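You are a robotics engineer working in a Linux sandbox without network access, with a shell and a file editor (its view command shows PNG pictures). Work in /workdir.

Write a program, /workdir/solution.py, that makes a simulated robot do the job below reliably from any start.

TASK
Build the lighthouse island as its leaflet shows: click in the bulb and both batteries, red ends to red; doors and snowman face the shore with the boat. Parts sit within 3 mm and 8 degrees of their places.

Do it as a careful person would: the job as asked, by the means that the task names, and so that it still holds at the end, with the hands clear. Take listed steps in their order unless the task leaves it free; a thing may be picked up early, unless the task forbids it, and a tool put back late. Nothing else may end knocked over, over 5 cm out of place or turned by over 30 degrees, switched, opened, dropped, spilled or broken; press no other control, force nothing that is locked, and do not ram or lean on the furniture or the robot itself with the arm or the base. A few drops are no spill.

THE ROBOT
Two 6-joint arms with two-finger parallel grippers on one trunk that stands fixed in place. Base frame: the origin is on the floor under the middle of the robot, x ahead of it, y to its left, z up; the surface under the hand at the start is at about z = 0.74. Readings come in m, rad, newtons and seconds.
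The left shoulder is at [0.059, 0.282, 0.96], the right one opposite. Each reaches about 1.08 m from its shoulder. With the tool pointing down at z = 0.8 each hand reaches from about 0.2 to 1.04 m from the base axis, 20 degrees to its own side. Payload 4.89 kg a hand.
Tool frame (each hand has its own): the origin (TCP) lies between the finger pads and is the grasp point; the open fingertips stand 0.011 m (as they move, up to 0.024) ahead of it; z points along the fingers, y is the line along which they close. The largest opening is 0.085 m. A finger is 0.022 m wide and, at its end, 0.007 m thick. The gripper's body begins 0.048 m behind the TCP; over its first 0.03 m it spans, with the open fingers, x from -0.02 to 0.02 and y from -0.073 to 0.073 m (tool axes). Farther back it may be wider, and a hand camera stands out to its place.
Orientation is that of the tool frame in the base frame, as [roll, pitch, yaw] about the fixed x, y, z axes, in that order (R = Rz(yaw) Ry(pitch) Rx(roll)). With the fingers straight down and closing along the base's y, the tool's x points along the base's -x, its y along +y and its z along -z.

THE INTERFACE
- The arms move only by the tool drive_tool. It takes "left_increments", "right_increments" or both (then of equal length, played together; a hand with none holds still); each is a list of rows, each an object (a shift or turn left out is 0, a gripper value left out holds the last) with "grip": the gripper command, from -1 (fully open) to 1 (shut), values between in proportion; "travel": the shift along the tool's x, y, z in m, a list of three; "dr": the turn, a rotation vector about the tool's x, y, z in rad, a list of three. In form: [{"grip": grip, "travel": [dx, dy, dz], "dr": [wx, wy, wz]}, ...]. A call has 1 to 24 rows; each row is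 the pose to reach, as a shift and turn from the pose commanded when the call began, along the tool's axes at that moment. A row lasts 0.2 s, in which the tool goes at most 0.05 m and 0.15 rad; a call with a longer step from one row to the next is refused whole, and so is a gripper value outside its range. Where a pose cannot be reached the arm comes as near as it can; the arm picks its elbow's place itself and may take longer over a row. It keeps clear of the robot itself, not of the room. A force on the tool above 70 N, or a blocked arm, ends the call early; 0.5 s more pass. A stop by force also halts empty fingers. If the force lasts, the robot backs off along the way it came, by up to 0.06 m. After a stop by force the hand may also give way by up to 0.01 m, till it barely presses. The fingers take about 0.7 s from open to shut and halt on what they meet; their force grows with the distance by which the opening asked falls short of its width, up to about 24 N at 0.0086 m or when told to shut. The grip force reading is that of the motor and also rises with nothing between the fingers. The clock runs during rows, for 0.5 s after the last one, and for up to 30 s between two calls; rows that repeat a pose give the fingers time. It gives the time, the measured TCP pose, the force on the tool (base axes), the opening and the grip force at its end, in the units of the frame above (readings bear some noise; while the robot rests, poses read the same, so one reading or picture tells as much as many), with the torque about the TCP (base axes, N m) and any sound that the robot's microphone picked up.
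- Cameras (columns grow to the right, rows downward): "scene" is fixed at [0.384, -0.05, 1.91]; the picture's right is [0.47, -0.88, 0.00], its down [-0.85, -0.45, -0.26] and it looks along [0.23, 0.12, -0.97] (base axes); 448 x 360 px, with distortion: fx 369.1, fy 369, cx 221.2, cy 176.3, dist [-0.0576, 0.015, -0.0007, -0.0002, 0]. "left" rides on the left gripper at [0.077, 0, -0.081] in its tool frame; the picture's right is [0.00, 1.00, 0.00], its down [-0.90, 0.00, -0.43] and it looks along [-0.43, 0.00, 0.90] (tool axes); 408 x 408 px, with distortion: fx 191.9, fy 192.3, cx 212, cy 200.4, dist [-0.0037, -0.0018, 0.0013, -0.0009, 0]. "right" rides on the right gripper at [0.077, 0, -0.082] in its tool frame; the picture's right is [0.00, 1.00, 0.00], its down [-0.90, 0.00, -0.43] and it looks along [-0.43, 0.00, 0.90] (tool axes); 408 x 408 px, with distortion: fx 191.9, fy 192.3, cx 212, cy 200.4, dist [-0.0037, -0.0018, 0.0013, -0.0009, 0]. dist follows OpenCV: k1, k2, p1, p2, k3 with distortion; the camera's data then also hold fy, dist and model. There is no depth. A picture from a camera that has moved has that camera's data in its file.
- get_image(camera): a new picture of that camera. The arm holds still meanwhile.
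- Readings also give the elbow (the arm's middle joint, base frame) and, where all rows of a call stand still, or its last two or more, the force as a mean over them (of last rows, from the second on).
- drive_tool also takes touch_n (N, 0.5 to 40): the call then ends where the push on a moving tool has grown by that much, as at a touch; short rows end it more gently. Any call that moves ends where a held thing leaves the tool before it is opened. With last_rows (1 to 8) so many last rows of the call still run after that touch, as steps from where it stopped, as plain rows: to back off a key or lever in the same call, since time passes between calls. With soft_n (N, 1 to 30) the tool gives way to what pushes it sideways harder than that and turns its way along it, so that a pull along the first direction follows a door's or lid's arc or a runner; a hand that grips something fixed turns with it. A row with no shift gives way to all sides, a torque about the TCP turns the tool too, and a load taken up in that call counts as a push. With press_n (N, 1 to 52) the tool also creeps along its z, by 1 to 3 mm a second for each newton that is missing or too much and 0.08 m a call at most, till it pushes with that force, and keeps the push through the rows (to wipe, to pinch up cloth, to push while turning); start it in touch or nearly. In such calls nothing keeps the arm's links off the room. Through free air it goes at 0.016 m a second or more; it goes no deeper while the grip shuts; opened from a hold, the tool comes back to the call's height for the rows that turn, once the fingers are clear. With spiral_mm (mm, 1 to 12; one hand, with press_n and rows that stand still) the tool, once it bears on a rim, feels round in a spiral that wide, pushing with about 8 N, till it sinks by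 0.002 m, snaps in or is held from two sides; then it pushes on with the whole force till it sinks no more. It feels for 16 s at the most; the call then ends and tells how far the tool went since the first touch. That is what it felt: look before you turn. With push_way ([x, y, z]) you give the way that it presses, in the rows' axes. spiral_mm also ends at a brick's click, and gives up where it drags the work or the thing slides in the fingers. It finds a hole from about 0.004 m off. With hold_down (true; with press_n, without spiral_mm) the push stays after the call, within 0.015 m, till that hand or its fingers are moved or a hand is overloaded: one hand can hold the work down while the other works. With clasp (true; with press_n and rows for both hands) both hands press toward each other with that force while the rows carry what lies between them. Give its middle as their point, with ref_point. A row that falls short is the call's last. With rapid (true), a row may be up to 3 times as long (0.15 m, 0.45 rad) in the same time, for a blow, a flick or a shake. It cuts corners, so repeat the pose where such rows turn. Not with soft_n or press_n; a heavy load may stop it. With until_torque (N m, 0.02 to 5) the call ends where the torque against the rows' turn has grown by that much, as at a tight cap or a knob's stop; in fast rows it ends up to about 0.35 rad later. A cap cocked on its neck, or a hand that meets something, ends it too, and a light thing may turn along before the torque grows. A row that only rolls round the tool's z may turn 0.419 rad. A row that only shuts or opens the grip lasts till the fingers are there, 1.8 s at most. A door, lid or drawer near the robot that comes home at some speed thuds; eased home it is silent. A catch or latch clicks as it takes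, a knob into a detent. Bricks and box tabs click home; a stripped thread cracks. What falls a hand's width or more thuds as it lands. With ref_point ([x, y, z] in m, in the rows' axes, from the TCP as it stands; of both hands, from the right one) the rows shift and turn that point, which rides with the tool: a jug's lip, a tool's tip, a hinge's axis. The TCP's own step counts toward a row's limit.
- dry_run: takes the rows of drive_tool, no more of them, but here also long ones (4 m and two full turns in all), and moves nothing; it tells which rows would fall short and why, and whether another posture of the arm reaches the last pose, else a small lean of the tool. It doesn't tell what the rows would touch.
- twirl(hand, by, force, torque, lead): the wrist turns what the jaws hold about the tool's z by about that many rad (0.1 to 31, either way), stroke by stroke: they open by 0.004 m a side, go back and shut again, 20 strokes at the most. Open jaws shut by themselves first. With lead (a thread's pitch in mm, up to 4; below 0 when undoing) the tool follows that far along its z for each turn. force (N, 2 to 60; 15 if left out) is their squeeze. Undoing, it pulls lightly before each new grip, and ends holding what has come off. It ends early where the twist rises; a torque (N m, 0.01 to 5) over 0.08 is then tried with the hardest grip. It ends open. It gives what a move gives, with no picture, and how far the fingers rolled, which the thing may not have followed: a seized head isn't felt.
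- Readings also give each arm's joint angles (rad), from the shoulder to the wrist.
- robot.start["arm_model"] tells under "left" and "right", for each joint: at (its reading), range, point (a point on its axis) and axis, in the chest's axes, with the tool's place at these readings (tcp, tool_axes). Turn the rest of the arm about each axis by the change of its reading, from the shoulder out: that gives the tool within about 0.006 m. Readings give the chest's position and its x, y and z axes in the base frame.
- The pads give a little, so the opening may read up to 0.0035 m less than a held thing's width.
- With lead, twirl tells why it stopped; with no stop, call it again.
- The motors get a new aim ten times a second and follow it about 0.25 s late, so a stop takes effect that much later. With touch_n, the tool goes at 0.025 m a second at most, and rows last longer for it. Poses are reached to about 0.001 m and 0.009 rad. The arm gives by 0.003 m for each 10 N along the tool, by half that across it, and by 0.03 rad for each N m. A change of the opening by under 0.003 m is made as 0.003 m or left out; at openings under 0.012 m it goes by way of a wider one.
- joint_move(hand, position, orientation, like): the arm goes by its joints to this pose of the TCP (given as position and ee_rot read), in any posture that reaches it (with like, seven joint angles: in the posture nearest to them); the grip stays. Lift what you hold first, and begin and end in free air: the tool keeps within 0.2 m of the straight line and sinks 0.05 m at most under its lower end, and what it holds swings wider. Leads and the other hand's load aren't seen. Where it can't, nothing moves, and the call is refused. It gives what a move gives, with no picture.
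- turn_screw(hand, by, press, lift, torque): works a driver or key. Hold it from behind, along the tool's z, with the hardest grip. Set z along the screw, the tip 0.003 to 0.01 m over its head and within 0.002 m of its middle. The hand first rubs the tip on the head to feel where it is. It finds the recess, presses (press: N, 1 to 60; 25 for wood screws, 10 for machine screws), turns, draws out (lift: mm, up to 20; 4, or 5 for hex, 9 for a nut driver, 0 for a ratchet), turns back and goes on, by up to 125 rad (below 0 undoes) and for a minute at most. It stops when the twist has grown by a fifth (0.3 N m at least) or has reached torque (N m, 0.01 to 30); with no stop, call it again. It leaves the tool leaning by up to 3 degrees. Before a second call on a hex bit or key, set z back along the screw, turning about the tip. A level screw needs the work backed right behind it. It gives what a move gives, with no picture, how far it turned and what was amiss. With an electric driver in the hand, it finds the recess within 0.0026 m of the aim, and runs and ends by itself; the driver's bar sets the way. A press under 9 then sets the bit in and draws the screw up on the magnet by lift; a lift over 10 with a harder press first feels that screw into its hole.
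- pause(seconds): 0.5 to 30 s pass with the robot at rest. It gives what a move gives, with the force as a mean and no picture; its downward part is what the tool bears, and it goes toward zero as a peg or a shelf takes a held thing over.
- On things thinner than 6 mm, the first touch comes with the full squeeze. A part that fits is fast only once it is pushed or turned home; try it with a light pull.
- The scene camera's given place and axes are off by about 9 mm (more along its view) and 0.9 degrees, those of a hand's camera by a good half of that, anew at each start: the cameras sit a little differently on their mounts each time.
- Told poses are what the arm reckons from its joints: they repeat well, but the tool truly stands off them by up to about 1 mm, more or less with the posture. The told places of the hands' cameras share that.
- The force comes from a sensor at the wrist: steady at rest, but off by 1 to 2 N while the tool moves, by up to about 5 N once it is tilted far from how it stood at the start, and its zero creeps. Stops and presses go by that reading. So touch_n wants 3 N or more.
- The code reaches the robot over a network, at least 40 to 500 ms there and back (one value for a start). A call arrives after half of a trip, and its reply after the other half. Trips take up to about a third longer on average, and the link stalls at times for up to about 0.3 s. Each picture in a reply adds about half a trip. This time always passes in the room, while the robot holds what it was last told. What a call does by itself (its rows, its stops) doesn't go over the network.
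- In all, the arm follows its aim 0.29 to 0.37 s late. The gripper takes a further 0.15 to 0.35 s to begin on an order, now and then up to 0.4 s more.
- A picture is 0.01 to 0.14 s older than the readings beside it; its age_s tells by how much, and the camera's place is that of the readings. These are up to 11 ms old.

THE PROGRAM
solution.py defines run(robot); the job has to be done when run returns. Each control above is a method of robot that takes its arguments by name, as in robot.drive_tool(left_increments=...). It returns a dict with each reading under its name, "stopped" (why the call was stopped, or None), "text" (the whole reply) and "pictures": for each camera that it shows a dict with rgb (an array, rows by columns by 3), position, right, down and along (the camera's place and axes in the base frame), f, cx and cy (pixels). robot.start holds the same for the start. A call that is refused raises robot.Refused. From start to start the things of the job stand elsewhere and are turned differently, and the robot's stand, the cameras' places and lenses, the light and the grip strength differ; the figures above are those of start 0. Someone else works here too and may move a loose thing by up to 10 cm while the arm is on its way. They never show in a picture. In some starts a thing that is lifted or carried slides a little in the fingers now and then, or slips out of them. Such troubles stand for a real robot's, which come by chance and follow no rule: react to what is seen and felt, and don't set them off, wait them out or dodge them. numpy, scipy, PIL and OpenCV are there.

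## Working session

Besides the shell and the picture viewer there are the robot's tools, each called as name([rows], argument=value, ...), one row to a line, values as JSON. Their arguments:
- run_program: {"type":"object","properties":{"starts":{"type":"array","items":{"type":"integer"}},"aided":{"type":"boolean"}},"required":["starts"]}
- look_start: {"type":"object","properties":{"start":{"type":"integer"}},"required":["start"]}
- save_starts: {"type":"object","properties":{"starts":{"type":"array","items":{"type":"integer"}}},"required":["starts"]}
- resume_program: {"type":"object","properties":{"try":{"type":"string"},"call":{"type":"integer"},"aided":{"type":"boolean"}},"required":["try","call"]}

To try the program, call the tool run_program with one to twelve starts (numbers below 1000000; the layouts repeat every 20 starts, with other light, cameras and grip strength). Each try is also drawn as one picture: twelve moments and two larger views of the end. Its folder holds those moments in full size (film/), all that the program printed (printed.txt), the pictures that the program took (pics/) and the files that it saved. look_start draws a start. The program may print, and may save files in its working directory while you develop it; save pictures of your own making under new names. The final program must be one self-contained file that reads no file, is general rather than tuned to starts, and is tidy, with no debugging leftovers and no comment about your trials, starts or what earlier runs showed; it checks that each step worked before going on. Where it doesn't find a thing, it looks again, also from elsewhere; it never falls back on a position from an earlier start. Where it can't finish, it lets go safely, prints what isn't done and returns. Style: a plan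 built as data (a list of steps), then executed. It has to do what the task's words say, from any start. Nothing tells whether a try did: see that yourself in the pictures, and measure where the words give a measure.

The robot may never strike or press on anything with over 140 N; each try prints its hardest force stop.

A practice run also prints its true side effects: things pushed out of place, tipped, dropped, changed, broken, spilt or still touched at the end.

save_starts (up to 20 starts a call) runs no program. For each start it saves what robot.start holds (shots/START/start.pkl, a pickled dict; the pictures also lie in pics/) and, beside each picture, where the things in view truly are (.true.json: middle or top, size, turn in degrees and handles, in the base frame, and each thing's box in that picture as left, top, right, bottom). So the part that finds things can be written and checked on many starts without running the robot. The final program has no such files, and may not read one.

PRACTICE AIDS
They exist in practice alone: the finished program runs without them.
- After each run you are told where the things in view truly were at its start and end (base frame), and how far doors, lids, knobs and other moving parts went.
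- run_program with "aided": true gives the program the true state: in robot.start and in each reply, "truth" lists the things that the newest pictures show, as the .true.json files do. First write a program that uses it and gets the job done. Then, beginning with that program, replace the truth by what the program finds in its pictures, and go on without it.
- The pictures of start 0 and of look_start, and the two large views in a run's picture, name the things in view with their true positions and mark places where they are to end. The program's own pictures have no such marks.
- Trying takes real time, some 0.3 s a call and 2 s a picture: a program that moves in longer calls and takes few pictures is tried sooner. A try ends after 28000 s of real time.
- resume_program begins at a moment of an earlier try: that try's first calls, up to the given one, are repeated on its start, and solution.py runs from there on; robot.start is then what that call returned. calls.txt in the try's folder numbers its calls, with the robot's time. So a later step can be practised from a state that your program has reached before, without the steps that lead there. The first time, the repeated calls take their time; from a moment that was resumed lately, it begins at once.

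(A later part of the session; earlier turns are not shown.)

run_program(starts=[7,8,9,10,11,12])

```text
start 7: the program ran to its end; ended at 789 s after 355 calls; force stops 0; side effects: none; picture: runs/020_start7/film.png
truly, at the start (base frame, m): island base middle [0.47, 0.004, 0.761], turned 16.0 degrees; widest tower ring middle [0.572, 0.173, 0.756], turned 68.0 degrees; wide tower ring middle [0.398, 0.188, 0.756], turned -155.0 degrees; medium tower ring middle [0.834, 0.239, 0.756], turned -120.0 degrees; narrow tower ring middle [0.425, 0.318, 0.756], turned 140.0 degrees; narrowest tower ring middle [0.715, 0.201, 0.756], turned 25.0 degrees; lighthouse gallery middle [0.74, 0.336, 0.75], turned -121.0 degrees; lantern pane middle [0.606, 0.343, 0.758], turned -27.0 degrees; lantern dome middle [0.667, 0.036, 0.757], turned -20.0 degrees; keeper cottage middle [0.829, -0.42, 0.759], turned -177.0 degrees; cottage roof middle [0.626, -0.278, 0.762], turned -156.0 degrees; palm trunk middle [0.443, -0.298, 0.776], turned -154.0 degrees; palm crown middle [0.718, -0.403, 0.754], turned 157.0 degrees; palm trunk middle [0.617, -0.395, 0.776], turned -125.0 degrees; palm crown middle [0.449, -0.456, 0.754], turned 22.0 degrees; little rowboat middle [0.699, 0.121, 0.753], turned 88.0 degrees
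truly, at the end (base frame, m): island base middle [0.47, 0.004, 0.761], turned 16.0 degrees; widest tower ring middle [0.552, -0.145, 0.756], turned 47.0 degrees; wide tower ring middle [0.53, 0.173, 0.756], turned -171.0 degrees; medium tower ring middle [0.43, -0.188, 0.756], turned 105.0 degrees; narrow tower ring middle [0.43, 0.274, 0.761], turned 85.0 degrees; narrowest tower ring middle [0.715, 0.201, 0.756], turned 25.0 degrees; lighthouse gallery middle [0.685, 0.357, 0.75], turned -122.0 degrees; lantern pane middle [0.61, 0.173, 0.758], turned -39.0 degrees; lantern dome middle [0.731, -0.203, 0.757], turned -102.0 degrees; keeper cottage middle [0.829, -0.42, 0.759], turned -177.0 degrees; cottage roof middle [0.626, -0.278, 0.762], turned -156.0 degrees; palm trunk middle [0.443, -0.298, 0.776], turned -154.0 degrees; palm crown middle [0.718, -0.403, 0.754], turned 157.0 degrees; palm trunk middle [0.617, -0.395, 0.776], turned -125.0 degrees; palm crown middle [0.449, -0.456, 0.754], turned 22.0 degrees; little rowboat middle [0.699, 0.121, 0.753], turned 88.0 degrees

start 8: the program ran to its end; ended at 907 s after 424 calls; force stops 1, the hardest at 70 N; side effects: none; picture: runs/020_start8/film.png
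truly, at the start (base frame, m): island base middle [0.575, -0.04, 0.761], turned -90.0 degrees; widest tower ring middle [0.461, 0.192, 0.756], turned -83.0 degrees; wide tower ring middle [0.69, 0.152, 0.756], turned -116.0 degrees; medium tower ring middle [0.887, 0.252, 0.756], turned 6.0 degrees; narrow tower ring middle [0.537, 0.172, 0.756], turned -179.0 degrees; narrowest tower ring middle [0.812, 0.266, 0.756], turned 69.0 degrees; lighthouse gallery middle [0.631, 0.319, 0.75], turned -23.0 degrees; lantern pane middle [0.381, 0.233, 0.758], turned 43.0 degrees; lantern dome middle [0.331, -0.032, 0.757], turned -97.0 degrees; keeper cottage middle [0.377, -0.308, 0.759], turned -97.0 degrees; cottage roof middle [0.39, -0.516, 0.762], turned -19.0 degrees; palm trunk middle [0.451, -0.321, 0.776], turned -85.0 degrees; palm crown middle [0.822, -0.373, 0.754], turned 153.0 degrees; palm trunk middle [0.389, -0.189, 0.776], turned -126.0 degrees; palm crown middle [0.703, -0.364, 0.754], turned -151.0 degrees; little rowboat middle [0.43, -0.042, 0.753], turned 11.0 degrees
truly, at the end (base frame, m): island base middle [0.575, -0.04, 0.761], turned -90.0 degrees; widest tower ring middle [0.461, 0.192, 0.756], turned -83.0 degrees; wide tower ring middle [0.69, 0.152, 0.756], turned -116.0 degrees; medium tower ring middle [0.53, 0.261, 0.763], turned -49.0 degrees; narrow tower ring middle [0.431, 0.081, 0.756], turned -161.0 degrees; narrowest tower ring middle [0.812, 0.266, 0.756], turned 69.0 degrees; lighthouse gallery middle [0.631, 0.319, 0.75], turned -23.0 degrees; lantern pane middle [0.55, 0.181, 0.758], turned 41.0 degrees; lantern dome middle [0.49, -0.419, 0.757], turned -129.0 degrees; keeper cottage middle [0.377, -0.308, 0.759], turned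 -97.0 degrees; cottage roof middle [0.389, -0.516, 0.762], turned -19.0 degrees; palm trunk middle [0.631, -0.26, 0.776], turned -158.0 degrees; palm crown middle [0.525, -0.32, 0.752], turned 130.0 degrees; palm trunk middle [0.389, -0.189, 0.776], turned -126.0 degrees; palm crown middle [0.716, -0.348, 0.754], turned -126.0 degrees; little rowboat middle [0.43, -0.042, 0.753], turned 11.0 degrees

start 9: the program ran to its end; ended at 799 s after 334 calls; force stops 0; side effects: none; picture: runs/020_start9/film.png
truly, at the start (base frame, m): island base middle [0.733, 0.021, 0.761], turned -88.0 degrees; widest tower ring middle [0.545, 0.327, 0.756], turned -123.0 degrees; wide tower ring middle [0.779, 0.325, 0.756], turned 166.0 degrees; medium tower ring middle [0.758, 0.423, 0.756], turned 10.0 degrees; narrow tower ring middle [0.572, 0.124, 0.756], turned -178.0 degrees; narrowest tower ring middle [0.438, 0.35, 0.756], turned -121.0 degrees; lighthouse gallery middle [0.843, 0.428, 0.75], turned 136.0 degrees; lantern pane middle [0.666, 0.369, 0.758], turned -44.0 degrees; lantern dome middle [0.555, 0.413, 0.757], turned -136.0 degrees; keeper cottage middle [0.479, -0.262, 0.759], turned 143.0 degrees; cottage roof middle [0.645, -0.402, 0.762], turned 126.0 degrees; palm trunk middle [0.888, -0.289, 0.776], turned -31.0 degrees; palm crown middle [0.846, -0.176, 0.754], turned 38.0 degrees; palm trunk middle [0.594, 0.021, 0.776], turned 81.0 degrees; palm crown middle [0.597, -0.127, 0.754], turned 135.0 degrees; little rowboat middle [0.937, -0.201, 0.753], turned 114.0 degrees
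truly, at the end (base frame, m): island base middle [0.733, 0.021, 0.761], turned -88.0 degrees; widest tower ring middle [0.549, -0.012, 0.756], turned -179.0 degrees; wide tower ring middle [0.43, 0.008, 0.756], turned 174.0 degrees; medium tower ring middle [0.43, 0.148, 0.756], turned -39.0 degrees; narrow tower ring middle [0.585, 0.11, 0.756], turned -178.0 degrees; narrowest tower ring middle [0.65, 0.248, 0.756], turned -153.0 degrees; lighthouse gallery middle [0.843, 0.428, 0.75], turned 136.0 degrees; lantern pane middle [0.549, 0.209, 0.758], turned -75.0 degrees; lantern dome middle [0.568, 0.418, 0.757], turned -130.0 degrees; keeper cottage middle [0.479, -0.262, 0.759], turned 143.0 degrees; cottage roof middle [0.645, -0.402, 0.762], turned 126.0 degrees; palm trunk middle [0.888, -0.289, 0.776], turned -31.0 degrees; palm crown middle [0.884, -0.115, 0.754], turned 45.0 degrees; palm trunk middle [0.49, -0.112, 0.776], turned -8.0 degrees; palm crown middle [0.669, 0.363, 0.754], turned 137.0 degrees; little rowboat middle [0.937, -0.201, 0.753], turned 114.0 degrees

start 10: the program ran to its end; ended at 685 s after 312 calls; force stops 0; side effects: none; picture: runs/020_start10/film.png
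truly, at the start (base frame, m): island base middle [0.685, 0.053, 0.761], turned -94.0 degrees; widest tower ring middle [0.483, 0.066, 0.756], turned -45.0 degrees; wide tower ring middle [0.536, 0.281, 0.756], turned -53.0 degrees; medium tower ring middle [0.776, 0.355, 0.756], turned 110.0 degrees; narrow tower ring middle [0.54, 0.162, 0.756], turned 12.0 degrees; narrowest tower ring middle [0.952, 0.368, 0.756], turned -94.0 degrees; lighthouse gallery middle [0.801, 0.251, 0.75], turned 141.0 degrees; lantern pane middle [0.714, 0.253, 0.758], turned -121.0 degrees; lantern dome middle [0.891, 0.22, 0.757], turned 18.0 degrees; keeper cottage middle [0.527, -0.173, 0.759], turned 155.0 degrees; cottage roof middle [0.711, -0.191, 0.762], turned -58.0 degrees; palm trunk middle [0.812, -0.267, 0.776], turned 117.0 degrees; palm crown middle [0.598, -0.395, 0.754], turned 131.0 degrees; palm trunk middle [0.683, -0.319, 0.776], turned 1.0 degrees; palm crown middle [0.825, -0.327, 0.754], turned -82.0 degrees; little rowboat middle [0.565, 0.009, 0.753], turned 89.0 degrees
truly, at the end (base frame, m): island base middle [0.685, 0.053, 0.761], turned -94.0 degrees; widest tower ring middle [0.483, 0.066, 0.756], turned -45.0 degrees; wide tower ring middle [0.432, -0.06, 0.756], turned 129.0 degrees; medium tower ring middle [0.776, 0.355, 0.756], turned 110.0 degrees; narrow tower ring middle [0.571, -0.301, 0.756], turned -52.0 degrees; narrowest tower ring middle [0.432, 0.18, 0.756], turned 145.0 degrees; lighthouse gallery middle [0.801, 0.251, 0.75], turned 141.0 degrees; lantern pane middle [0.714, 0.253, 0.758], turned -121.0 degrees; lantern dome middle [0.891, 0.22, 0.757], turned 18.0 degrees; keeper cottage middle [0.527, -0.173, 0.759], turned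 155.0 degrees; cottage roof middle [0.711, -0.191, 0.762], turned -58.0 degrees; palm trunk middle [0.632, -0.241, 0.776], turned 110.0 degrees; palm crown middle [0.498, -0.432, 0.754], turned 96.0 degrees; palm trunk middle [0.683, -0.319, 0.776], turned 1.0 degrees; palm crown middle [0.825, -0.327, 0.754], turned -82.0 degrees; little rowboat middle [0.59, 0.261, 0.753], turned 89.0 degrees

start 11: the program ran to its end; ended at 401 s after 207 calls; force stops 0; side effects: none; picture: runs/020_start11/film.png
truly, at the start (base frame, m): island base middle [0.601, -0.045, 0.761], turned 9.0 degrees; widest tower ring middle [0.74, 0.191, 0.756], turned 3.0 degrees; wide tower ring middle [0.505, 0.229, 0.756], turned 163.0 degrees; medium tower ring middle [0.783, 0.301, 0.756], turned -88.0 degrees; narrow tower ring middle [0.652, 0.195, 0.756], turned -40.0 degrees; narrowest tower ring middle [0.959, 0.246, 0.756], turned 125.0 degrees; lighthouse gallery middle [0.61, 0.343, 0.75], turned -128.0 degrees; lantern pane middle [0.939, 0.386, 0.758], turned -160.0 degrees; lantern dome middle [0.858, 0.119, 0.757], turned 2.0 degrees; keeper cottage middle [0.702, -0.437, 0.759], turned -77.0 degrees; cottage roof middle [0.756, -0.32, 0.762], turned -6.0 degrees; palm trunk middle [0.679, -0.23, 0.776], turned -95.0 degrees; palm crown middle [0.554, -0.276, 0.754], turned -62.0 degrees; palm trunk middle [0.825, -0.48, 0.776], turned -4.0 degrees; palm crown middle [0.93, -0.345, 0.754], turned -3.0 degrees; little rowboat middle [0.828, -0.168, 0.753], turned 135.0 degrees
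truly, at the end (base frame, m): island base middle [0.601, -0.045, 0.761], turned 9.0 degrees; widest tower ring middle [0.43, -0.219, 0.756], turned -72.0 degrees; wide tower ring middle [0.505, 0.229, 0.756], turned 163.0 degrees; medium tower ring middle [0.664, 0.216, 0.756], turned 27.0 degrees; narrow tower ring middle [0.642, 0.17, 0.756], turned -39.0 degrees; narrowest tower ring middle [0.57, 0.117, 0.759], turned 86.0 degrees; lighthouse gallery middle [0.61, 0.343, 0.75], turned -128.0 degrees; lantern pane middle [0.939, 0.386, 0.758], turned -160.0 degrees; lantern dome middle [0.858, 0.119, 0.757], turned 2.0 degrees; keeper cottage middle [0.702, -0.437, 0.759], turned -77.0 degrees; cottage roof middle [0.756, -0.32, 0.762], turned -6.0 degrees; palm trunk middle [0.652, -0.2, 0.776], turned -160.0 degrees; palm crown middle [0.454, -0.379, 0.752], turned -69.0 degrees; palm trunk middle [0.825, -0.48, 0.776], turned -4.0 degrees; palm crown middle [0.513, -0.302, 0.752], turned -125.0 degrees; little rowboat middle [0.828, -0.168, 0.753], turned 135.0 degrees

start 12: the program ran to its end; ended at 691 s after 330 calls; force stops 1, the hardest at 70 N; side effects: none; picture: runs/020_start12/film.png
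truly, at the start (base frame, m): island base middle [0.68, 0.023, 0.761], turned -82.0 degrees; widest tower ring middle [0.504, 0.079, 0.756], turned 132.0 degrees; wide tower ring middle [0.783, 0.327, 0.756], turned 33.0 degrees; medium tower ring middle [0.929, 0.388, 0.756], turned 101.0 degrees; narrow tower ring middle [0.626, 0.216, 0.756], turned -70.0 degrees; narrowest tower ring middle [0.901, 0.285, 0.756], turned -108.0 degrees; lighthouse gallery middle [0.519, 0.191, 0.75], turned 15.0 degrees; lantern pane middle [0.724, 0.219, 0.758], turned -162.0 degrees; lantern dome middle [0.84, 0.159, 0.757], turned -148.0 degrees; keeper cottage middle [0.46, -0.286, 0.759], turned 93.0 degrees; cottage roof middle [0.709, -0.21, 0.762], turned -128.0 degrees; palm trunk middle [0.499, -0.18, 0.776], turned 60.0 degrees; palm crown middle [0.632, -0.402, 0.754], turned 159.0 degrees; palm trunk middle [0.561, -0.309, 0.776], turned 32.0 degrees; palm crown middle [0.847, -0.334, 0.754], turned 108.0 degrees; little rowboat middle [0.792, -0.178, 0.753], turned 89.0 degrees
truly, at the end (base frame, m): island base middle [0.68, 0.023, 0.761], turned -82.0 degrees; widest tower ring middle [0.51, 0.067, 0.756], turned 155.0 degrees; wide tower ring middle [0.569, 0.327, 0.756], turned 53.0 degrees; medium tower ring middle [0.929, 0.388, 0.756], turned 101.0 degrees; narrow tower ring middle [0.629, 0.226, 0.756], turned -27.0 degrees; narrowest tower ring middle [0.719, 0.296, 0.756], turned -116.0 degrees; lighthouse gallery middle [0.519, 0.191, 0.75], turned 15.0 degrees; lantern pane middle [0.724, 0.219, 0.758], turned -162.0 degrees; lantern dome middle [0.429, 0.222, 0.757], turned -57.0 degrees; keeper cottage middle [0.46, -0.286, 0.759], turned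 93.0 degrees; cottage roof middle [0.709, -0.21, 0.762], turned -128.0 degrees; palm trunk middle [0.499, -0.18, 0.776], turned 60.0 degrees; palm crown middle [0.632, -0.402, 0.754], turned 159.0 degrees; palm trunk middle [0.561, -0.309, 0.776], turned 32.0 degrees; palm crown middle [0.449, -0.095, 0.753], turned -167.0 degrees; little rowboat middle [0.45, 0.327, 0.753], turned 148.0 degrees
```

```bash
cd /workdir && cat mode.txt && cat tb.sh && ./tb.sh 20 | head -300
```

```text
tumble 0 9
#!/bin/bash
for d in runs/$(printf %03d $1)_start${2:-*}; do echo "-- ${d##*_}"; awk '/^    \[pic/{p=$2;next} /^TUMBLE/{printf "\n%s #%s",$0,p;next} /^thing/{printf " |r%s s%s #%s",$2,$NF,p} /^route/{printf " L%s>t%s",$5,$6} /^restage/{printf " RESTAGE"} /^RESULT/{printf " => %s #%s",$2,p} /^TROUBLE|SLID|Error/{printf " <%s #%s>",$0,p} /^gripped/{w=$0; sub(/ \[.*/,"",w); sub(/.* /,"",w); printf " g%s",w} END{print ""}' $d/trace.txt | tr -s ' ' | sed 's/TUMBLE //; s/TROUBLE//g' | cut -c1-330 | grep -v '^ *g[0-9.]*$'; done
-- start10
narrowest ring 130 0.04 [0.43 0.29] #59 |r3 s0.54 #64 L-60.>t30. g38.7 => upright #79 g42.8
narrow ring 95 0.01 [ 0.46 -0.31] #91 |r1 s0.58 #96 L-52.>t0. g44. => upright #111 g51.2
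wide ring 120 0.01 [ 0.44 -0.07] #121 |r2 s0.59 #126 L40.>t95. < the wide ring is not as it was seen #128> |r2 s0.62 #130 L-52.>t95. g52. |r1 s0.61 #145 L-52.>t0. g52.7 => upright #160 g12.7
back palm trunk 80 0.01 [ 0.42 -0.36] #169 |r1 s0.48 #174 L-52.>t0. g12.7 => upright #189 <! the gallery is not as it was seen #192> g13.5
back palm crown 120 0.03 [ 0.46 -0.38] #202 |r1 s0.42 #207 L40.>t25. g44. < the fingers missed the palm crown #209> |r1 s0.42 #215 L40.>t25. g44. < the fingers missed the palm crown #217> |r1 s0.42 #223 L40.>t25. g44. < the fingers missed the palm crown #225> |r1 s0.45 #231 L40.>t25. g44. < the fingers missed the palm crown #233
snowman 85 0.01 [ 0.41 -0.29] #262 |r1 s0.5 #267 L-52.>t0. g18.7 => upright #282 g58.7
boat 75 0.01 [0.52 0.17] #289 |r1 s0.54 #297 L-30.>t0. g58.7 => upright #312
-- start11
 <! the gallery is not as it was seen #51> g38.1
narrowest ring 120 0.01 [0.42 0.12] #61 |r2 s0.56 #66 L-42.>t95. g40. => upright #81 g56.
widest ring 95 0.01 [0.43 0.14] #90 |r1 s0.51 #95 L-52.>t0. g57.3 => upright #111 g18.9
snowman 85 0.01 [ 0.51 -0.41] #118 |r1 s0.59 #123 L-60.>t0. g18.4 => upright #138 g14.1
back palm crown 105 0.01 [ 0.44 -0.39] #147 => upright #152 g14.1
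back palm crown 110 0.01 [ 0.51 -0.31] #159 |r1 s0.5 #164 L40.>t25. < the palm crown is not as it was seen #167> => upright #170 g12.8
back palm trunk 80 0.01 [ 0.5 -0.18] #179 |r1 s0.51 #184 L-52.>t0. g12.8 => upright #199 g46.7 <! the medium ring slipped out of the fingers #205>
-- start12
back palm crown 125 0.04 [ 0.43 -0.06] #58 |r1 s0.42 #63 L40.>t25. g44. < the fingers missed the palm crown #66> |r1 s0.41 #72 L40.>t25. g44. < the fingers missed the palm crown #74> |r1 s0.37 #80 L40.>t25. g44. < the fingers missed the palm crown #82> |r1 s0.37 #90 L40.>t25. g44. < the fingers missed the palm crown #92> |r1 s0.
boat 75 0.01 [ 0.52 -0.04] #126 |r1 s0.63 #131 L-30.>t0. g58.8 => upright #147 g42.8
narrow ring 95 0.01 [0.58 0.32] #156 |r1 s0.52 #161 L-60.>t0. g43.6 => upright #176 g38.4
narrowest ring 120 0.01 [0.56 0.32] #185 |r3 s0.56 #191 L-60.>t30. g40. => upright #206 g55.6
widest ring 95 0.01 [ 0.51 -0.03] #211 |r1 s0.4 #216 L-52.>t0. g57.2 => upright #231 g18.8 <! the right hand was stopped on its way: stopped in row 2 (right hand): the force on the tool passed its limit at 70 N (the readings are from after the stop); the commanded pose is now the measured one #241> g51.6
wide ring 120 0.04 [0.56 0.33] #266 |r2 s0.6 #272 L30.>t95. g52. |r1 s0.6 #287 L30.>t0. g52.8 => upright #302 g12.
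dome 110 0.01 [0.43 0.11] #310 |r1 s0.4 #315 L40.>t15. g39.2 => upright #330
-- start7
widest ring 95 0.01 [ 0.43 -0.19] #57 |r1 s0.5 #62 L-52.>t0. g56.8 => upright #77 g34.
pane 85 0.01 [0.49 0.18] #85 |r1 s0.55 #90 L-42.>t0. g33.7 => upright #105 g51.2
wide ring 130 0.04 [0.5 0.17] #114 |r2 s0.59 #119 L-42.>t95. g52.8 |r1 s0.56 #134 L-52.>t0. g52.1 => upright #149 g46.9
medium ring 130 0.04 [0.43 0.21] #158 |r2 s0.65 #163 L-42.>t95. g47.5 |r1 s0.47 #178 L-60.>t0. g47.2 => upright #194 <! the gallery is not as it was seen #197> g11.6
dome 110 0.01 [ 0.66 -0.11] #205 |r1 s0.52 #210 L40.>t15. g39.3 |r1 s0.54 #224 L40.>t15. g39.3 => upright #239 g43.2
narrow ring 95 0.01 [0.42 0.2 ] #249 |r1 s0.62 #254 L-52.>t0. g43.9 |r1 s0.6 #270 L-52.>t0. g43.9 |r1 s0.59 #287 L-52.>t0. g43.9 |r1 s0.56 #304 L-52.>t0. g43.9 |r1 s0.6 #320 L-52.>t0. g43.9 |r1 s0.56 #337 L-52.>t0. g43.9 => gave #353
none snowman #353 <! the gallery is not as it was seen #355>
-- start8
 g12. <! the right hand was stopped on its way: stopped in row 7 (right hand): the force on the tool passed its limit at 70 N (the readings are from after the stop); the commanded pose is now the measured one #55> g18.5
snowman 85 0.01 [ 0.46 -0.42] #75 |r1 s0.51 #80 L-60.>t0. g18.5 => upright #95 g42.7
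narrow ring 95 0.01 [0.51 0.26] #103 |r1 s0.54 #108 L-52.>t0. g43.9 |r1 s0.58 #125 L-52.>t0. g43.9 => upright #140 <! the gallery is not as it was seen #142> g33.1
pane 85 0.01 [0.53 0.26] #149 |r1 s0.49 #154 L-42.>t0. g33.6 |r1 s0.44 #171 L-42.>t0. g34.1 |r1 s0.43 #188 L-52.>t0. g33.6 => upright #205 g12.7
back palm trunk 80 0.01 [ 0.46 -0.4 ] #213 |r1 s0.43 #218 L-52.>t0. g12.7 => upright #233 g13.9
back palm crown 115 0.03 [ 0.48 -0.42] #242 |r1 s0.46 #247 L-52.>t40. g43.7 < the fingers missed the palm crown #249> |r1 s0.48 #257 L-52.>t40. g13.7 < the fingers missed the palm crown #259> |r1 s0.41 #265 L-52.>t40. g43.9 < the fingers missed the palm crown #267> |r1 s0.4 #273 L-52.>t40. g43.9 < the fingers missed the palm cro
medium ring 130 0.04 [0.53 0.25] #317 |r1 s0.61 #322 L-52.>t0. g48.5 |r1 s0.41 #339 L-52.>t0. g48. |r1 s0.43 #356 L-52.>t0. g48.5 |r1 s0.43 #373 L-52.>t0. g48.5 |r1 s0.41 #390 L-52.>t0. g48.5 |r1 s0.43 #407 L-52.>t0. g48.5 => gave #424
-- start9
 <! the palm crown is not as it was seen #50> g12.9
back palm trunk 80 0.01 [ 0.44 -0.03] #60 |r1 s0.55 #65 L-52.>t0. g13.3 => upright #81 g32.8
pane 85 0.01 [0.44 0.22] #91 |r1 s0.52 #96 L-52.>t0. g32.8 => upright #111 g51.1
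wide ring 120 0.01 [0.44 0.07] #120 |r2 s0.65 #125 L-42.>t95. g52.3 |r1 s0.61 #140 L-52.>t0. g52.3 => upright #155 g56.2
widest ring 95 0.01 [0.42 0.16] #164 |r1 s0.41 #169 L-52.>t0. g56.9 => upright #184 g46.8
medium ring 130 0.04 [0.64 0.3 ] #193 |r2 s0.65 #198 L40.>t95. g48.8 |r1 s0.42 #213 L30.>t0. g48. => upright #228 g38.2
narrowest ring 100 0.01 [0.51 0.31] #237 |r2 s0.63 #242 L-42.>t95. g40.2 |r1 s0.47 #257 L-52.>t0. g40.2 < SLID 0.04 [ 0.52 -0.55 0. ] #264> => upright #272 g14.
back palm crown 125 0.04 [0.45 0.31] #281 |r1 s0.54 #287 L-60.>t40. g51.5 => upright #302 g18.3
snowman 85 0.01 [ 0.57 -0.16] #314 |r1 s0.47 #319 L-60.>t0. g18.7 => upright #334
```

```bash
cd /workdir && wc -l src/*.py && cat src/a_geom.py src/b_parts.py
```

```text
   199 src/a_geom.py
   263 src/b_parts.py
   261 src/c_view.py
   226 src/d_find.py
   310 src/e_arm.py
   184 src/f_bench.py
   600 src/g_job.py
  2043 total
"""Builds the lighthouse island in the order of its leaflet.

The hand cameras are calibrated on the island, the parts are found by matching
their shapes, and each is fetched, measured in the hand, set in by touch and
checked in a picture. Shapes are given in millimetres, poses in metres.
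"""
from collections import Counter, namedtuple
from dataclasses import dataclass, replace
from functools import cached_property, lru_cache
from itertools import islice, product

import cv2
import numpy as np
from scipy.optimize import least_squares
from scipy.spatial.transform import Rotation

MM = 1e-3
DEG = np.pi / 180
DEGREES = np.arange(360) * DEG
UP = np.array([0.0, 0.0, 1.0])
TABLE = 0.74
SAND = TABLE + 0.024
WORK_HALF_WIDTH = 0.58
TRACE = []  # dev
def trace(*a): TRACE.append(' '.join(np.array2string(np.asarray(x, float), precision=2, suppress_small=True) if isinstance(x, (np.ndarray, float, np.floating)) else str(x) for x in a))  # dev


# ---------------------------------------------------------------- poses

def unit(v):
    v = np.asarray(v, float)
    return v / np.maximum(np.linalg.norm(v, axis=-1, keepdims=True), 1e-12)


def wrap(angle):
    return (angle + np.pi) % (2 * np.pi) - np.pi


def frame(place=(0, 0, 0), axes=None, yaw=0.0):
    pose = np.eye(4)
    pose[:3, 3] = place
    c, s = np.cos(yaw), np.sin(yaw)
    pose[:3, :3] = [[c, -s, 0], [s, c, 0], [0, 0, 1]] if axes is None else axes
    return pose


def twist(x):
    """The pose for a shift and a rotation vector."""
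    return frame(x[:3], cv2.Rodrigues(np.array(x[3:6], float))[0])


def untwist(pose):
    return np.r_[pose[:3, 3], Rotation.from_matrix(pose[:3, :3]).as_rotvec()]


def inverse(pose):
    return frame(-pose[:3, :3].T @ pose[:3, 3], pose[:3, :3].T)


def apply(pose, points):
    return np.asarray(points, float) @ pose[:3, :3].T + pose[:3, 3]


def shifted(pose, by):
    return frame(pose[:3, 3] + by, pose[:3, :3])


def yaw_of(pose):
    return np.arctan2(-pose[0, 1], pose[1, 1])


def angle_between(a, b):
    return np.arccos(np.clip(unit(a) @ unit(b), -1, 1))


def gap(a, b):
    return np.linalg.norm(a[:3, 3] - b[:3, 3])


# ---------------------------------------------------------------- shapes

def skin(loops, colours):
    """A surface over anticlockwise loops of points, with a colour for each band."""
    n = len(loops[0])
    i = np.arange(n)
    j = (i + 1) % n
    if isinstance(colours, str):
        colours = [colours] * (len(loops) - 1)
    faces = [np.r_[np.c_[i, j, j + n], np.c_[i, j + n, i + n]] + k * n for k in range(len(loops) - 1)]
    return np.concatenate(loops), np.concatenate(faces), np.repeat(colours, 2 * n)


def loft(outlines, colours):
    return skin([np.c_[xy, np.full(len(xy), z)] for xy, z in outlines], colours)


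def lathe(profile, colours, n=32, at=(0, 0)):
    a = np.arange(n) * 2 * np.pi / n
    circle = np.c_[np.cos(a), np.sin(a)] * (1 + (np.pi / n) ** 2 / 3)
    return loft([(at + r * circle, z) for r, z in profile], colours)


def disc(r, z0, z1, colour, at=(0, 0), n=16):
    return lathe([(0, z0), (r, z0), (r, z1), (0, z1)], colour, n, at)


def prism(outline, z0, z1, colour):
    xy = np.array(outline, float)
    a, b = xy[1] - xy[0], xy[2] - xy[1]
    xy = xy if a[0] * b[1] > a[1] * b[0] else xy[::-1]
    middle = np.tile(xy.mean(0), (len(xy), 1))
    return loft([(middle, z0), (xy, z0), (xy, z1), (middle, z1)], colour)


def rectangle(x0, x1, y0, y1):
    return np.array([(x0, y0), (x1, y0), (x1, y1), (x0, y1)], float)


def box(x0, x1, y0, y1, z0, z1, colour):
    return prism(rectangle(x0, x1, y0, y1), z0, z1, colour)


def moved(piece, pose):
    return (apply(pose, piece[0]),) + piece[1:]


Z_TO_X = frame(axes=[[0, 0, 1], [1, 0, 0], [0, 1, 0]])


class Mesh:
    """Coloured triangles. A clear thing shows by its hoops instead: radius, height, bright (1) or dark (-1)."""

    def __init__(self, pieces, hoops=()):
        around = np.arange(36) * 10 * DEG
        self.hoops = np.array([(r * MM * np.cos(a), r * MM * np.sin(a), z * MM, shade)
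                               for r, z, shade in hoops for a in around]).reshape(-1, 4)
        self.points = np.concatenate([p[0] for p in pieces]) * MM
        starts = np.cumsum([0] + [len(p[0]) for p in pieces])
        owner = np.repeat(np.arange(len(pieces)), np.diff(starts))
        _, first, same = np.unique(np.c_[np.round(self.points * 1e6) + 0.0, owner], axis=0,
                                   return_index=True, return_inverse=True)
        faces = first[same.ravel()][np.concatenate([p[1] + s for p, s in zip(pieces, starts)])]
        a, b, c = self.points[faces.T]
        normals = np.cross(b - a, c - a)
        real = np.linalg.norm(normals, axis=1) > 1e-12
        self.faces, self.normals = faces[real], unit(normals[real])
        self.colours = np.concatenate([p[2] for p in pieces])[real]
        self.opaque = self.colours != "glass"
        sides = {}
        for k, face in enumerate(self.faces.tolist()):
            for ends in zip(face, face[1:] + face[:1]):
                sides.setdefault((min(ends), max(ends)), []).append(k)
        self.edges = np.array(list(sides))
        self.sides = np.array([(s[0], s[-1]) for s in sides.values()])
        p, q = self.sides.T
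        self.sharp = ((self.normals[p] * self.normals[q]).sum(1) < 0.8) | (self.colours[p] != self.colours[q])
        self.sharp |= p == q
        self.middle = (self.points.min(0) + self.points.max(0)) / 2

    @cached_property
    def cloud(self):
        """Points along all edges, thinned to one in 5 mm."""
        a, b = self.points[self.edges.T]
        points = np.concatenate([self.points] + [a + share * (b - a) for share in np.linspace(0, 1, 16)[1:-1]])
        return points[np.unique(np.floor(points / (5 * MM)), axis=0, return_index=True)[1]]

    @cached_property
    def coat(self):
        """Points all over the faces, less than 2 mm apart."""
        def shares(a, b):
            return np.linspace(0, 1, 2 + int(np.linalg.norm(b - a) / (1.4 * MM)))[:, None]

        points = []
        for corners in self.points[self.faces]:
            lengths = np.linalg.norm(np.roll(corners, 1, 0) - np.roll(corners, 2, 0), axis=1)
            a, b, c = corners[np.argsort(lengths)]
            points.append((a + shares(a, b)[:, None] * (b + shares(b, c) * (c - b) - a)).reshape(-1, 3))
        return np.concatenate(points)

    def facing(self, eye):
        """Which faces the eye has the front of; glass is looked through."""
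        return (((eye - self.points[self.faces[:, 0]]) * self.normals).sum(1) > 0) & self.opaque

    def cast(self, eye, rays):
        """How far each unit ray from the eye goes till it meets a face, and which."""
        front = np.flatnonzero(self.facing(eye))
        if not len(front):
            return np.full(len(rays), np.inf), np.zeros(len(rays), int)
        a, b, c = self.points[self.faces[front].T] - eye
        ab, bc, ca = (rays @ np.cross(p, q).T for p, q in ((a, b), (b, c), (c, a)))
        volume = (np.cross(a, b) * c).sum(1)
        depth = np.where((ab <= 0) & (bc <= 0) & (ca <= 0), volume / np.minimum(ab + bc + ca, -1e-15), np.inf)
        return depth.min(1), front[depth.argmin(1)]

    def hides(self, pose, eye, points):
        ways = (points - eye) @ pose[:3, :3]
        return self.cast(apply(inverse(pose), eye), unit(ways))[0] < np.linalg.norm(ways, axis=1) - 0.6 * MM


# ---------------------------------------------------------------- the kit

def octagon(x, y, cut):
    half = np.array([(x - cut, -y), (x, cut - y), (x, y - cut), (x - cut, y)])
    return np.r_[half, -half]


def slab(x, y, cut, z0, z1, r, colour):
    """An octagonal slab whose top edge is rounded."""
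    bends = [(r - r * np.cos(a), z1 - r + r * np.sin(a)) for a in np.arange(4) * 30 * DEG]
    outlines = [(octagon(x - k, y - k, cut - 0.586 * k), z) for k, z in [(0, z0), *bends]]
    return loft(outlines + [(np.zeros((8, 2)), z1)], colour)


def island_mesh():
    pieces = [slab(139.4, 74.3, 27.4, 0.3, 12.5, 9, "blue"), slab(132.9, 69, 28, 12.5, 23.6, 5.2, "sand"),
              disc(23.35, 24, 29.3, "white", (-85, 18), 32), box(-13.3, 57.3, 1.75, 54.25, 24, 29.9, "dark")]
    for y in (13.5, 42.5):
        pieces += [box(48.2, 51.1, y - 4.7, y + 4.7, 30, 40.9, "red"),
                   box(-7, -4.2, y - 4.7, y + 4.7, 30, 40.9, "white")]
        pieces += [box(13.2, 30.8, y + s * 7.5, y + s * 10.4, 30, 37.1, "dark") for s in (1, -1)]
    pieces += [disc(3.95, 24, 31.4, "sand", at) for at in ((106, 36), (100, -38), (-80, -46))]
    pieces += [box(x - 3.75, x + 3.75, -46 + s * 10.65, -46 + s * 14.35, 24, 29.2, "brown")
               for x in (4, -16) for s in (1, -1)]
    return Mesh(pieces + [box(-32.9, -29.1, -50.75, -41.25, 24, 29.2, "brown")])


def ring_mesh(r, colour):
    return Mesh([lathe([(0, 7.5), (r - 5, 7.5), (r - 5, 0), (r, 0), (r - 2.3, 26), (r - 7.7, 26), (r - 7.7, 31.8),
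                        (r - 8.9, 33), (0, 33)], colour)])


def battery_mesh():
    body = lathe([(0, -24.7), (6.8, -24.7), (6.8, 10.9), (6.8, 24.5), (0, 24.5)], ["blue", "blue", "red", "red"], 20)
    return Mesh([moved(body, Z_TO_X)])


def cottage_mesh():
    outer, inner = rectangle(-39, 39, -30, 30), rectangle(-36, 36, -27, 27)
    return Mesh([loft([(inner, 0), (outer, 0), (outer, 37.6), (inner, 37.6), (inner, 0)], "mint")])


def roof_mesh():
    return Mesh([box(-35.3, 35.3, -26.4, 26.4, 0, 7.5, "white"),
                 moved(prism([(-34.2, 7.5), (34.2, 7.5), (0, 26.5)], -43, 43, "red"), Z_TO_X),
                 box(-7.9, 7.9, -7.9, 7.9, 22, 43.3, "white")])


def gallery_mesh():
    return Mesh([lathe([(0, 7.5), (13, 7.5), (13, 0), (18, 0), (26.9, 8), (26.9, 12), (20.6, 12), (20.6, 16.6),
                        (17.4, 16.6), (17.4, 12), (0, 12)], "dark"),
                 lathe([(0, 12), (3.4, 12), (3.4, 18.8), (2.4, 19.8), (0, 19.8)], "yellow", 12),
                 lathe([(25.1, 19.7), (26.5, 19.7), (26.5, 21.1), (25.1, 21.1), (25.1, 19.7)], "glass")])


def bulb_mesh():
    return Mesh([lathe([(0, 0), (6.4, 0), (6.4, 11.2), (5.7, 11.21), (7.2, 15.2), (6.1, 21.1), (2, 25.2), (0, 25.2)],
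                       ["green"] * 3 + ["yellow"] * 4, 20)])


def pane_mesh():
    return Mesh([lathe([(14.3, 0), (17, 0), (17, 36), (14.3, 36), (14.3, 0)], "glass")],
                [(16.1, 0.4, 1), (16, 7, -1), (16, 27.2, -1), (15.6, 36.1, 1)])


def dome_mesh():
    return Mesh([lathe([(0, 0), (13.3, 0), (13.3, 6.7), (19.9, 6.7), (19.9, 9.7), (14.2, 16), (5.9, 20.5),
                        (5.9, 29.2), (3, 34), (0, 34)], "red")])


def trunk_mesh():
    return Mesh([lathe([(0, 0), (12, 0), (6.7, 14), (6.1, 63.8), (4, 63.8), (4, 71.6), (3, 72.6), (0, 72.6)],
                       "brown", 20)])


def crown_mesh():
    stations = ((7.5, 2.6, 12.2), (11.9, 5.1, 14.9), (21.2, 5.4, 11.3), (28.7, 0.5, 1.3))
    leaf = skin([np.array([(r, -w, z - 0.6), (r, w, z - 0.6), (r, w, z), (r, -w, z)]) for r, w, z in stations],
                "green")
    stem = lathe([(0, 0), (8.1, 0), (8.1, 10.6), (6.7, 11.6), (6.6, 25.6), (2.8, 28.8), (0, 28.8)], "green", 16)
    return Mesh([moved(leaf, frame(yaw=k * 2 * np.pi / 7)) for k in range(7)] + [stem])


def snowman_mesh():
    return Mesh([lathe([(0, 0), (12, 0), (14, 6.7), (12.1, 14.8), (6.9, 18.9), (9.7, 23.3), (9.5, 27.1), (8.6, 30.4),
                        (5.7, 34.1), (6.8, 36.7), (6.8, 41.1), (6.9, 43.7), (5.9, 43.7), (1.2, 51.5), (1.8, 53),
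                        (0, 54.6)], ["sand"] * 10 + ["white", "white", "red", "white", "white"], 20)])


def boat_mesh():
    def deck(k):
        return np.array([(k - 30, k - 11.9), (9.1 - 0.3 * k, k - 13.9), (31.3 - 2 * k, 0),
                         (9.1 - 0.3 * k, 13.9 - k), (k - 30, 11.9 - k)])
    keel = np.array([(-26.3, -8.7), (8.3, -8.7), (20.5, 0), (8.3, 8.7), (-26.3, 8.7)])
    hull = loft([(0 * keel, 0), (keel, 0), (deck(0.5), 13.9), (deck(0), 15.4), (deck(1.4), 15.4), (0 * keel, 15.4)],
                ["navy", "navy", "white", "white", "navy"])
    return Mesh([hull, box(-3.8, 7.9, -4.9, 4.9, 15.4, 21.5, "green"), box(-21, -7.1, -6.6, 6.6, 15.4, 25.3, "red")])


@dataclass(frozen=True)
class Grip:
    """Fingers across `width` with their ends at `tips` or `past` beyond, no corner of them under `floor`.

    Only a final grip serves to set the part in; the others serve to put it down better."""
    width: float
    tips: tuple
    floor: float
    yaws: tuple = tuple(range(0, 360, 15))
    leans: tuple = (0, 10, -10, 20, -20, 30, -30)
    final: bool = True
    past: float = 0


@dataclass(frozen=True, eq=False)
class Rest:
    """A way to lie on the table: the grips there, the part's pose over its spot, and its symmetry seen from above.

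    A part that has fallen over is let go in one of the `onward` poses, which are more upright, the best first.
    Sightings are weighed by `credit`: less for an unusual rest, more for one that shows faintly."""
    grips: tuple
    pose: np.ndarray
    turns: int
    onward: tuple = ()
    credit: float = 1

    @property
    def finals(self):
        return [grip for grip in self.grips if grip.final]


@dataclass(frozen=True)
class Front:
    """Marks on a part's -y side (radius, height, bearing, angle to the plain wall beside) and their contrast.

    They count as found when they show with the share `sure` of that contrast."""
    marks: tuple
    tone: int
    contrast: float
    sure: float


@dataclass(frozen=True, eq=False)
class Kind:
    """A sort of part, its usual rest first. Its shape is the same after 1 / `symmetry` of a turn, or any turn for 0."""
    name: str
    mesh: Mesh
    colour: str
    symmetry: int
    rests: tuple
    front: Front = None

    @property
    def upright(self):
        return next(rest for rest in self.rests if rest.pose[2, 2] > 0.99)

    @property
    def alike(self):
        """After which whole degrees of turn its shape is the same."""
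        return np.arange(360) % (360 // (self.symmetry or 360)) == 0


def tilted(mesh, tilt, spin):
    """The pose over its spot of a part that is turned by `spin` and has its top tilted toward +x."""
    pose = twist((0, 0, 0, 0, tilt * DEG, 0)) @ frame(yaw=spin * DEG)
    x, _, z = apply(pose, mesh.points).T
    return shifted(pose, (-(x.min() + x.max()) / 2, 0, -z.min()))


def fallen_rest(mesh, tilt, onward, width, height, spin=0, credit=0.8):
    """A fallen part is taken across `width`, at `height` from its foot, and turned about the closing line."""
    pose = tilted(mesh, tilt, spin)
    grip = Grip(width, tuple(apply(pose, height * MM * UP) / MM), 1.2, ENDWISE,
                (0, 15, -15, 30, -30, 40, -42, -52, -60), False, 6)
    onward = tuple(shifted(tilted(mesh, lesser, spin), 4 * MM * UP) for lesser in onward)
    return Rest((grip,), pose, int(tilt < 180), onward, credit)


def with_far(*grips):
    """The grips, and each once more with the leans that fetch a part from the end of the arm's reach."""
    return *grips, *(replace(grip, leans=(30, -30, 42, -42), final=False) for grip in grips)


def standing(name, mesh, colour, symmetry, *grips, front=None, falls=()):
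    rests = Rest(with_far(*grips), np.eye(4), symmetry), *(fallen_rest(mesh, *fall) for fall in falls)
    return Kind(name, mesh, colour, symmetry, rests, front)


def ring(name, r, colour, front=None):
    tilts = [(95, (0, 15, 30)), (180, (95, 85))] + [(132, (30, 95))] * (r < 21)
    return standing(name, ring_mesh(r, colour), colour, 0, Grip(2 * r - 1.8, (0, 0, 8), 3), front=front,
                    falls=[(*tilt, 2 * r - 1.8, 14) for tilt in tilts])


ENDWISE, CROSSWISE = (0, 180), (90, 270)
LEAFLET = Mesh([loft([(rectangle(x, x + 3, -214, 214), 5 + 1.555 * x) for x in (0, 172)], "white")])
ISLAND = standing("island", island_mesh(), "sand", 1)
BATTERY = Kind("battery", battery_mesh(), "red", 1, (
    Rest(with_far(Grip(13.7, (0, 0, 3.5), 1.5, ENDWISE),
                  *(Grip(49.2, (0, y, 2), 1.5, CROSSWISE, final=False) for y in (6, -6))),
         frame((0, 0, 6.85 * MM)), 1),))
COTTAGE = standing("cottage", cottage_mesh(), "mint", 2, Grip(60, (0, 0, 20), 10, ENDWISE),
                   Grip(78, (0, 0, 20), 10, CROSSWISE, final=False),
                   front=Front(((30.3, 8, 0, 24), (30.3, 14, 0, 24), (30.3, 25, 0, 24)), 1, 0.7, 0.5))
ROOF = standing("roof", roof_mesh(), "red", 2, Grip(15.8, (0, 0, 26), 23.5, ENDWISE),
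                Grip(15.8, (0, 0, 28.5), 24, CROSSWISE))
WIDEST = ring("widest ring", 29, "red",
              Front(tuple((29.3, z, bearing, 22) for z in (8, 14) for bearing in (-6, 0, 6)), 1, -0.6, 0.55))
WIDE = ring("wide ring", 26.8, "white")
MEDIUM = ring("medium ring", 24.6, "red")
NARROW = ring("narrow ring", 22.4, "white")
NARROWEST = ring("narrowest ring", 20.2, "red")
GALLERY = standing("gallery", gallery_mesh(), "dark", 0, Grip(53.6, (0, 0, 4), 2), falls=[(180, (55, 70), 53.6, 10)])
BULB = Kind("bulb", bulb_mesh(), "yellow", 0, (
    Rest((Grip(14, (7.6, 0, 1.1), 1.1, (180,), (0, 5)), Grip(14, (5, 0, 3.3), 1, (180,), (12,)),
          *with_far(Grip(14, (2.6, 0, 1.5), 1.2, ENDWISE, (0, 10, -10), False),
                    Grip(25.2, (0, 0, 1.5), 1.2, CROSSWISE, (0,), False))),
         frame((-12.6 * MM, 0, 7 * MM)) @ Z_TO_X, 1),
    Rest((Grip(14, (0, 0, 10), 9.5, leans=(0,)),), np.eye(4), 0, credit=0.8)))
PANE = standing("pane", pane_mesh(), "glass", 0, Grip(33, (0, 0, 15), 12), falls=[(90, (0, 12), 33, 22)])
DOME = standing("dome", dome_mesh(), "red", 0, Grip(11.5, (0, 0, 21.5), 18.5), falls=[(124, (15, 30), 39.5, 9)])
TRUNK = standing("palm trunk", trunk_mesh(), "brown", 0, Grip(13, (0, 0, 42), 30), falls=[(95, (0, 8), 13, 42)])
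CROWN = standing("palm crown", crown_mesh(), "green", 7, Grip(14, (0, 0, 17), 16),
                 falls=[(136, (25, 40), 55, 4, 180 / 7)])
SNOWMAN = standing("snowman", snowman_mesh(), "sand", 0, Grip(18.4, (0, 0, 21), 17.5),
                   falls=[(100, (0, 10), 18.4, 29)],
                   front=Front(((13.2, 11.5, 0, 15), (9.9, 25.3, 0, 20), (6.9, 38.3, 22, 26), (6.9, 38.3, -22, 26)),
                               0, -0.3, 0.75))
BOAT = standing("boat", boat_mesh(), "red", 1, Grip(25.6, (-4, 0, 9.5), 8.5, ENDWISE),
                Grip(59, (0, 0, 8), 3, CROSSWISE, final=False),
                falls=[(*tilt, 60, 12, spin, 1.1) for tilt in ((72, (0, 15)), (120, (15, 72))) for spin in (90, -90)])


# ---------------------------------------------------------------- the hand

LENS = twist([0.077, 0, -0.0812, 0, -0.4446, 0]) @ frame(yaw=90 * DEG)
OPEN = 0.0853


def tip_length(opening):
    """How far the fingertips stand ahead of the TCP; they swing on links."""
    return np.sqrt(0.0575 ** 2 - (opening / 2 - 0.0057) ** 2) - 0.033


@lru_cache(maxsize=None)
def gripper_mesh(opening_mm):
    """The gripper as it hides things from its camera, with a small margin."""
    h, t = opening_mm / 2, tip_length(opening_mm * MM) / MM
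    links = ((11.5, [(h - 0.6, t + 0.5), (h - 0.6, t - 38), (h + 8.5, t - 38), (h + 8.5, t + 0.5)]),
             (8, [(h + 7, t - 2), (h + 7, t - 38), (h + 16, t - 38), (h + 14.5, t - 12)]),
             (14, [(h + 1, t - 37), (h + 1, t - 50), (h + 26, t - 58), (h + 32, t - 47), (h + 15, t - 35)]),
             (19.5, [(h + 1, t - 43), (5, -75), (21, -84), (h + 15, t - 46)]),
             (12, [(h + 17, t - 52), (53, -82), (70, -78), (h + 33, t - 49)]))
    fingers = [moved(prism(np.array(outline) * (s, 1), -half, half, "dark"), Z_TO_X)
               for half, outline in links for s in (1, -1)]
    return Mesh(fingers + [box(-16, 16, -22, 22, -75, -48, "dark"), box(-30, 30, -45, 45, -75, -62, "dark")])


@lru_cache(maxsize=None)
def hand_cloud(opening_mm):
    """Points all over the gripper, its camera and its stem, in the tool frame."""
    rest = Mesh([disc(39, -200, -66, "dark", n=10), box(60, 102, -16, 16, -116, -72, "dark"),
                 box(35, 85, -10, 10, -135, -95, "dark")])
    return np.r_[gripper_mesh(opening_mm).cloud, rest.cloud]
```

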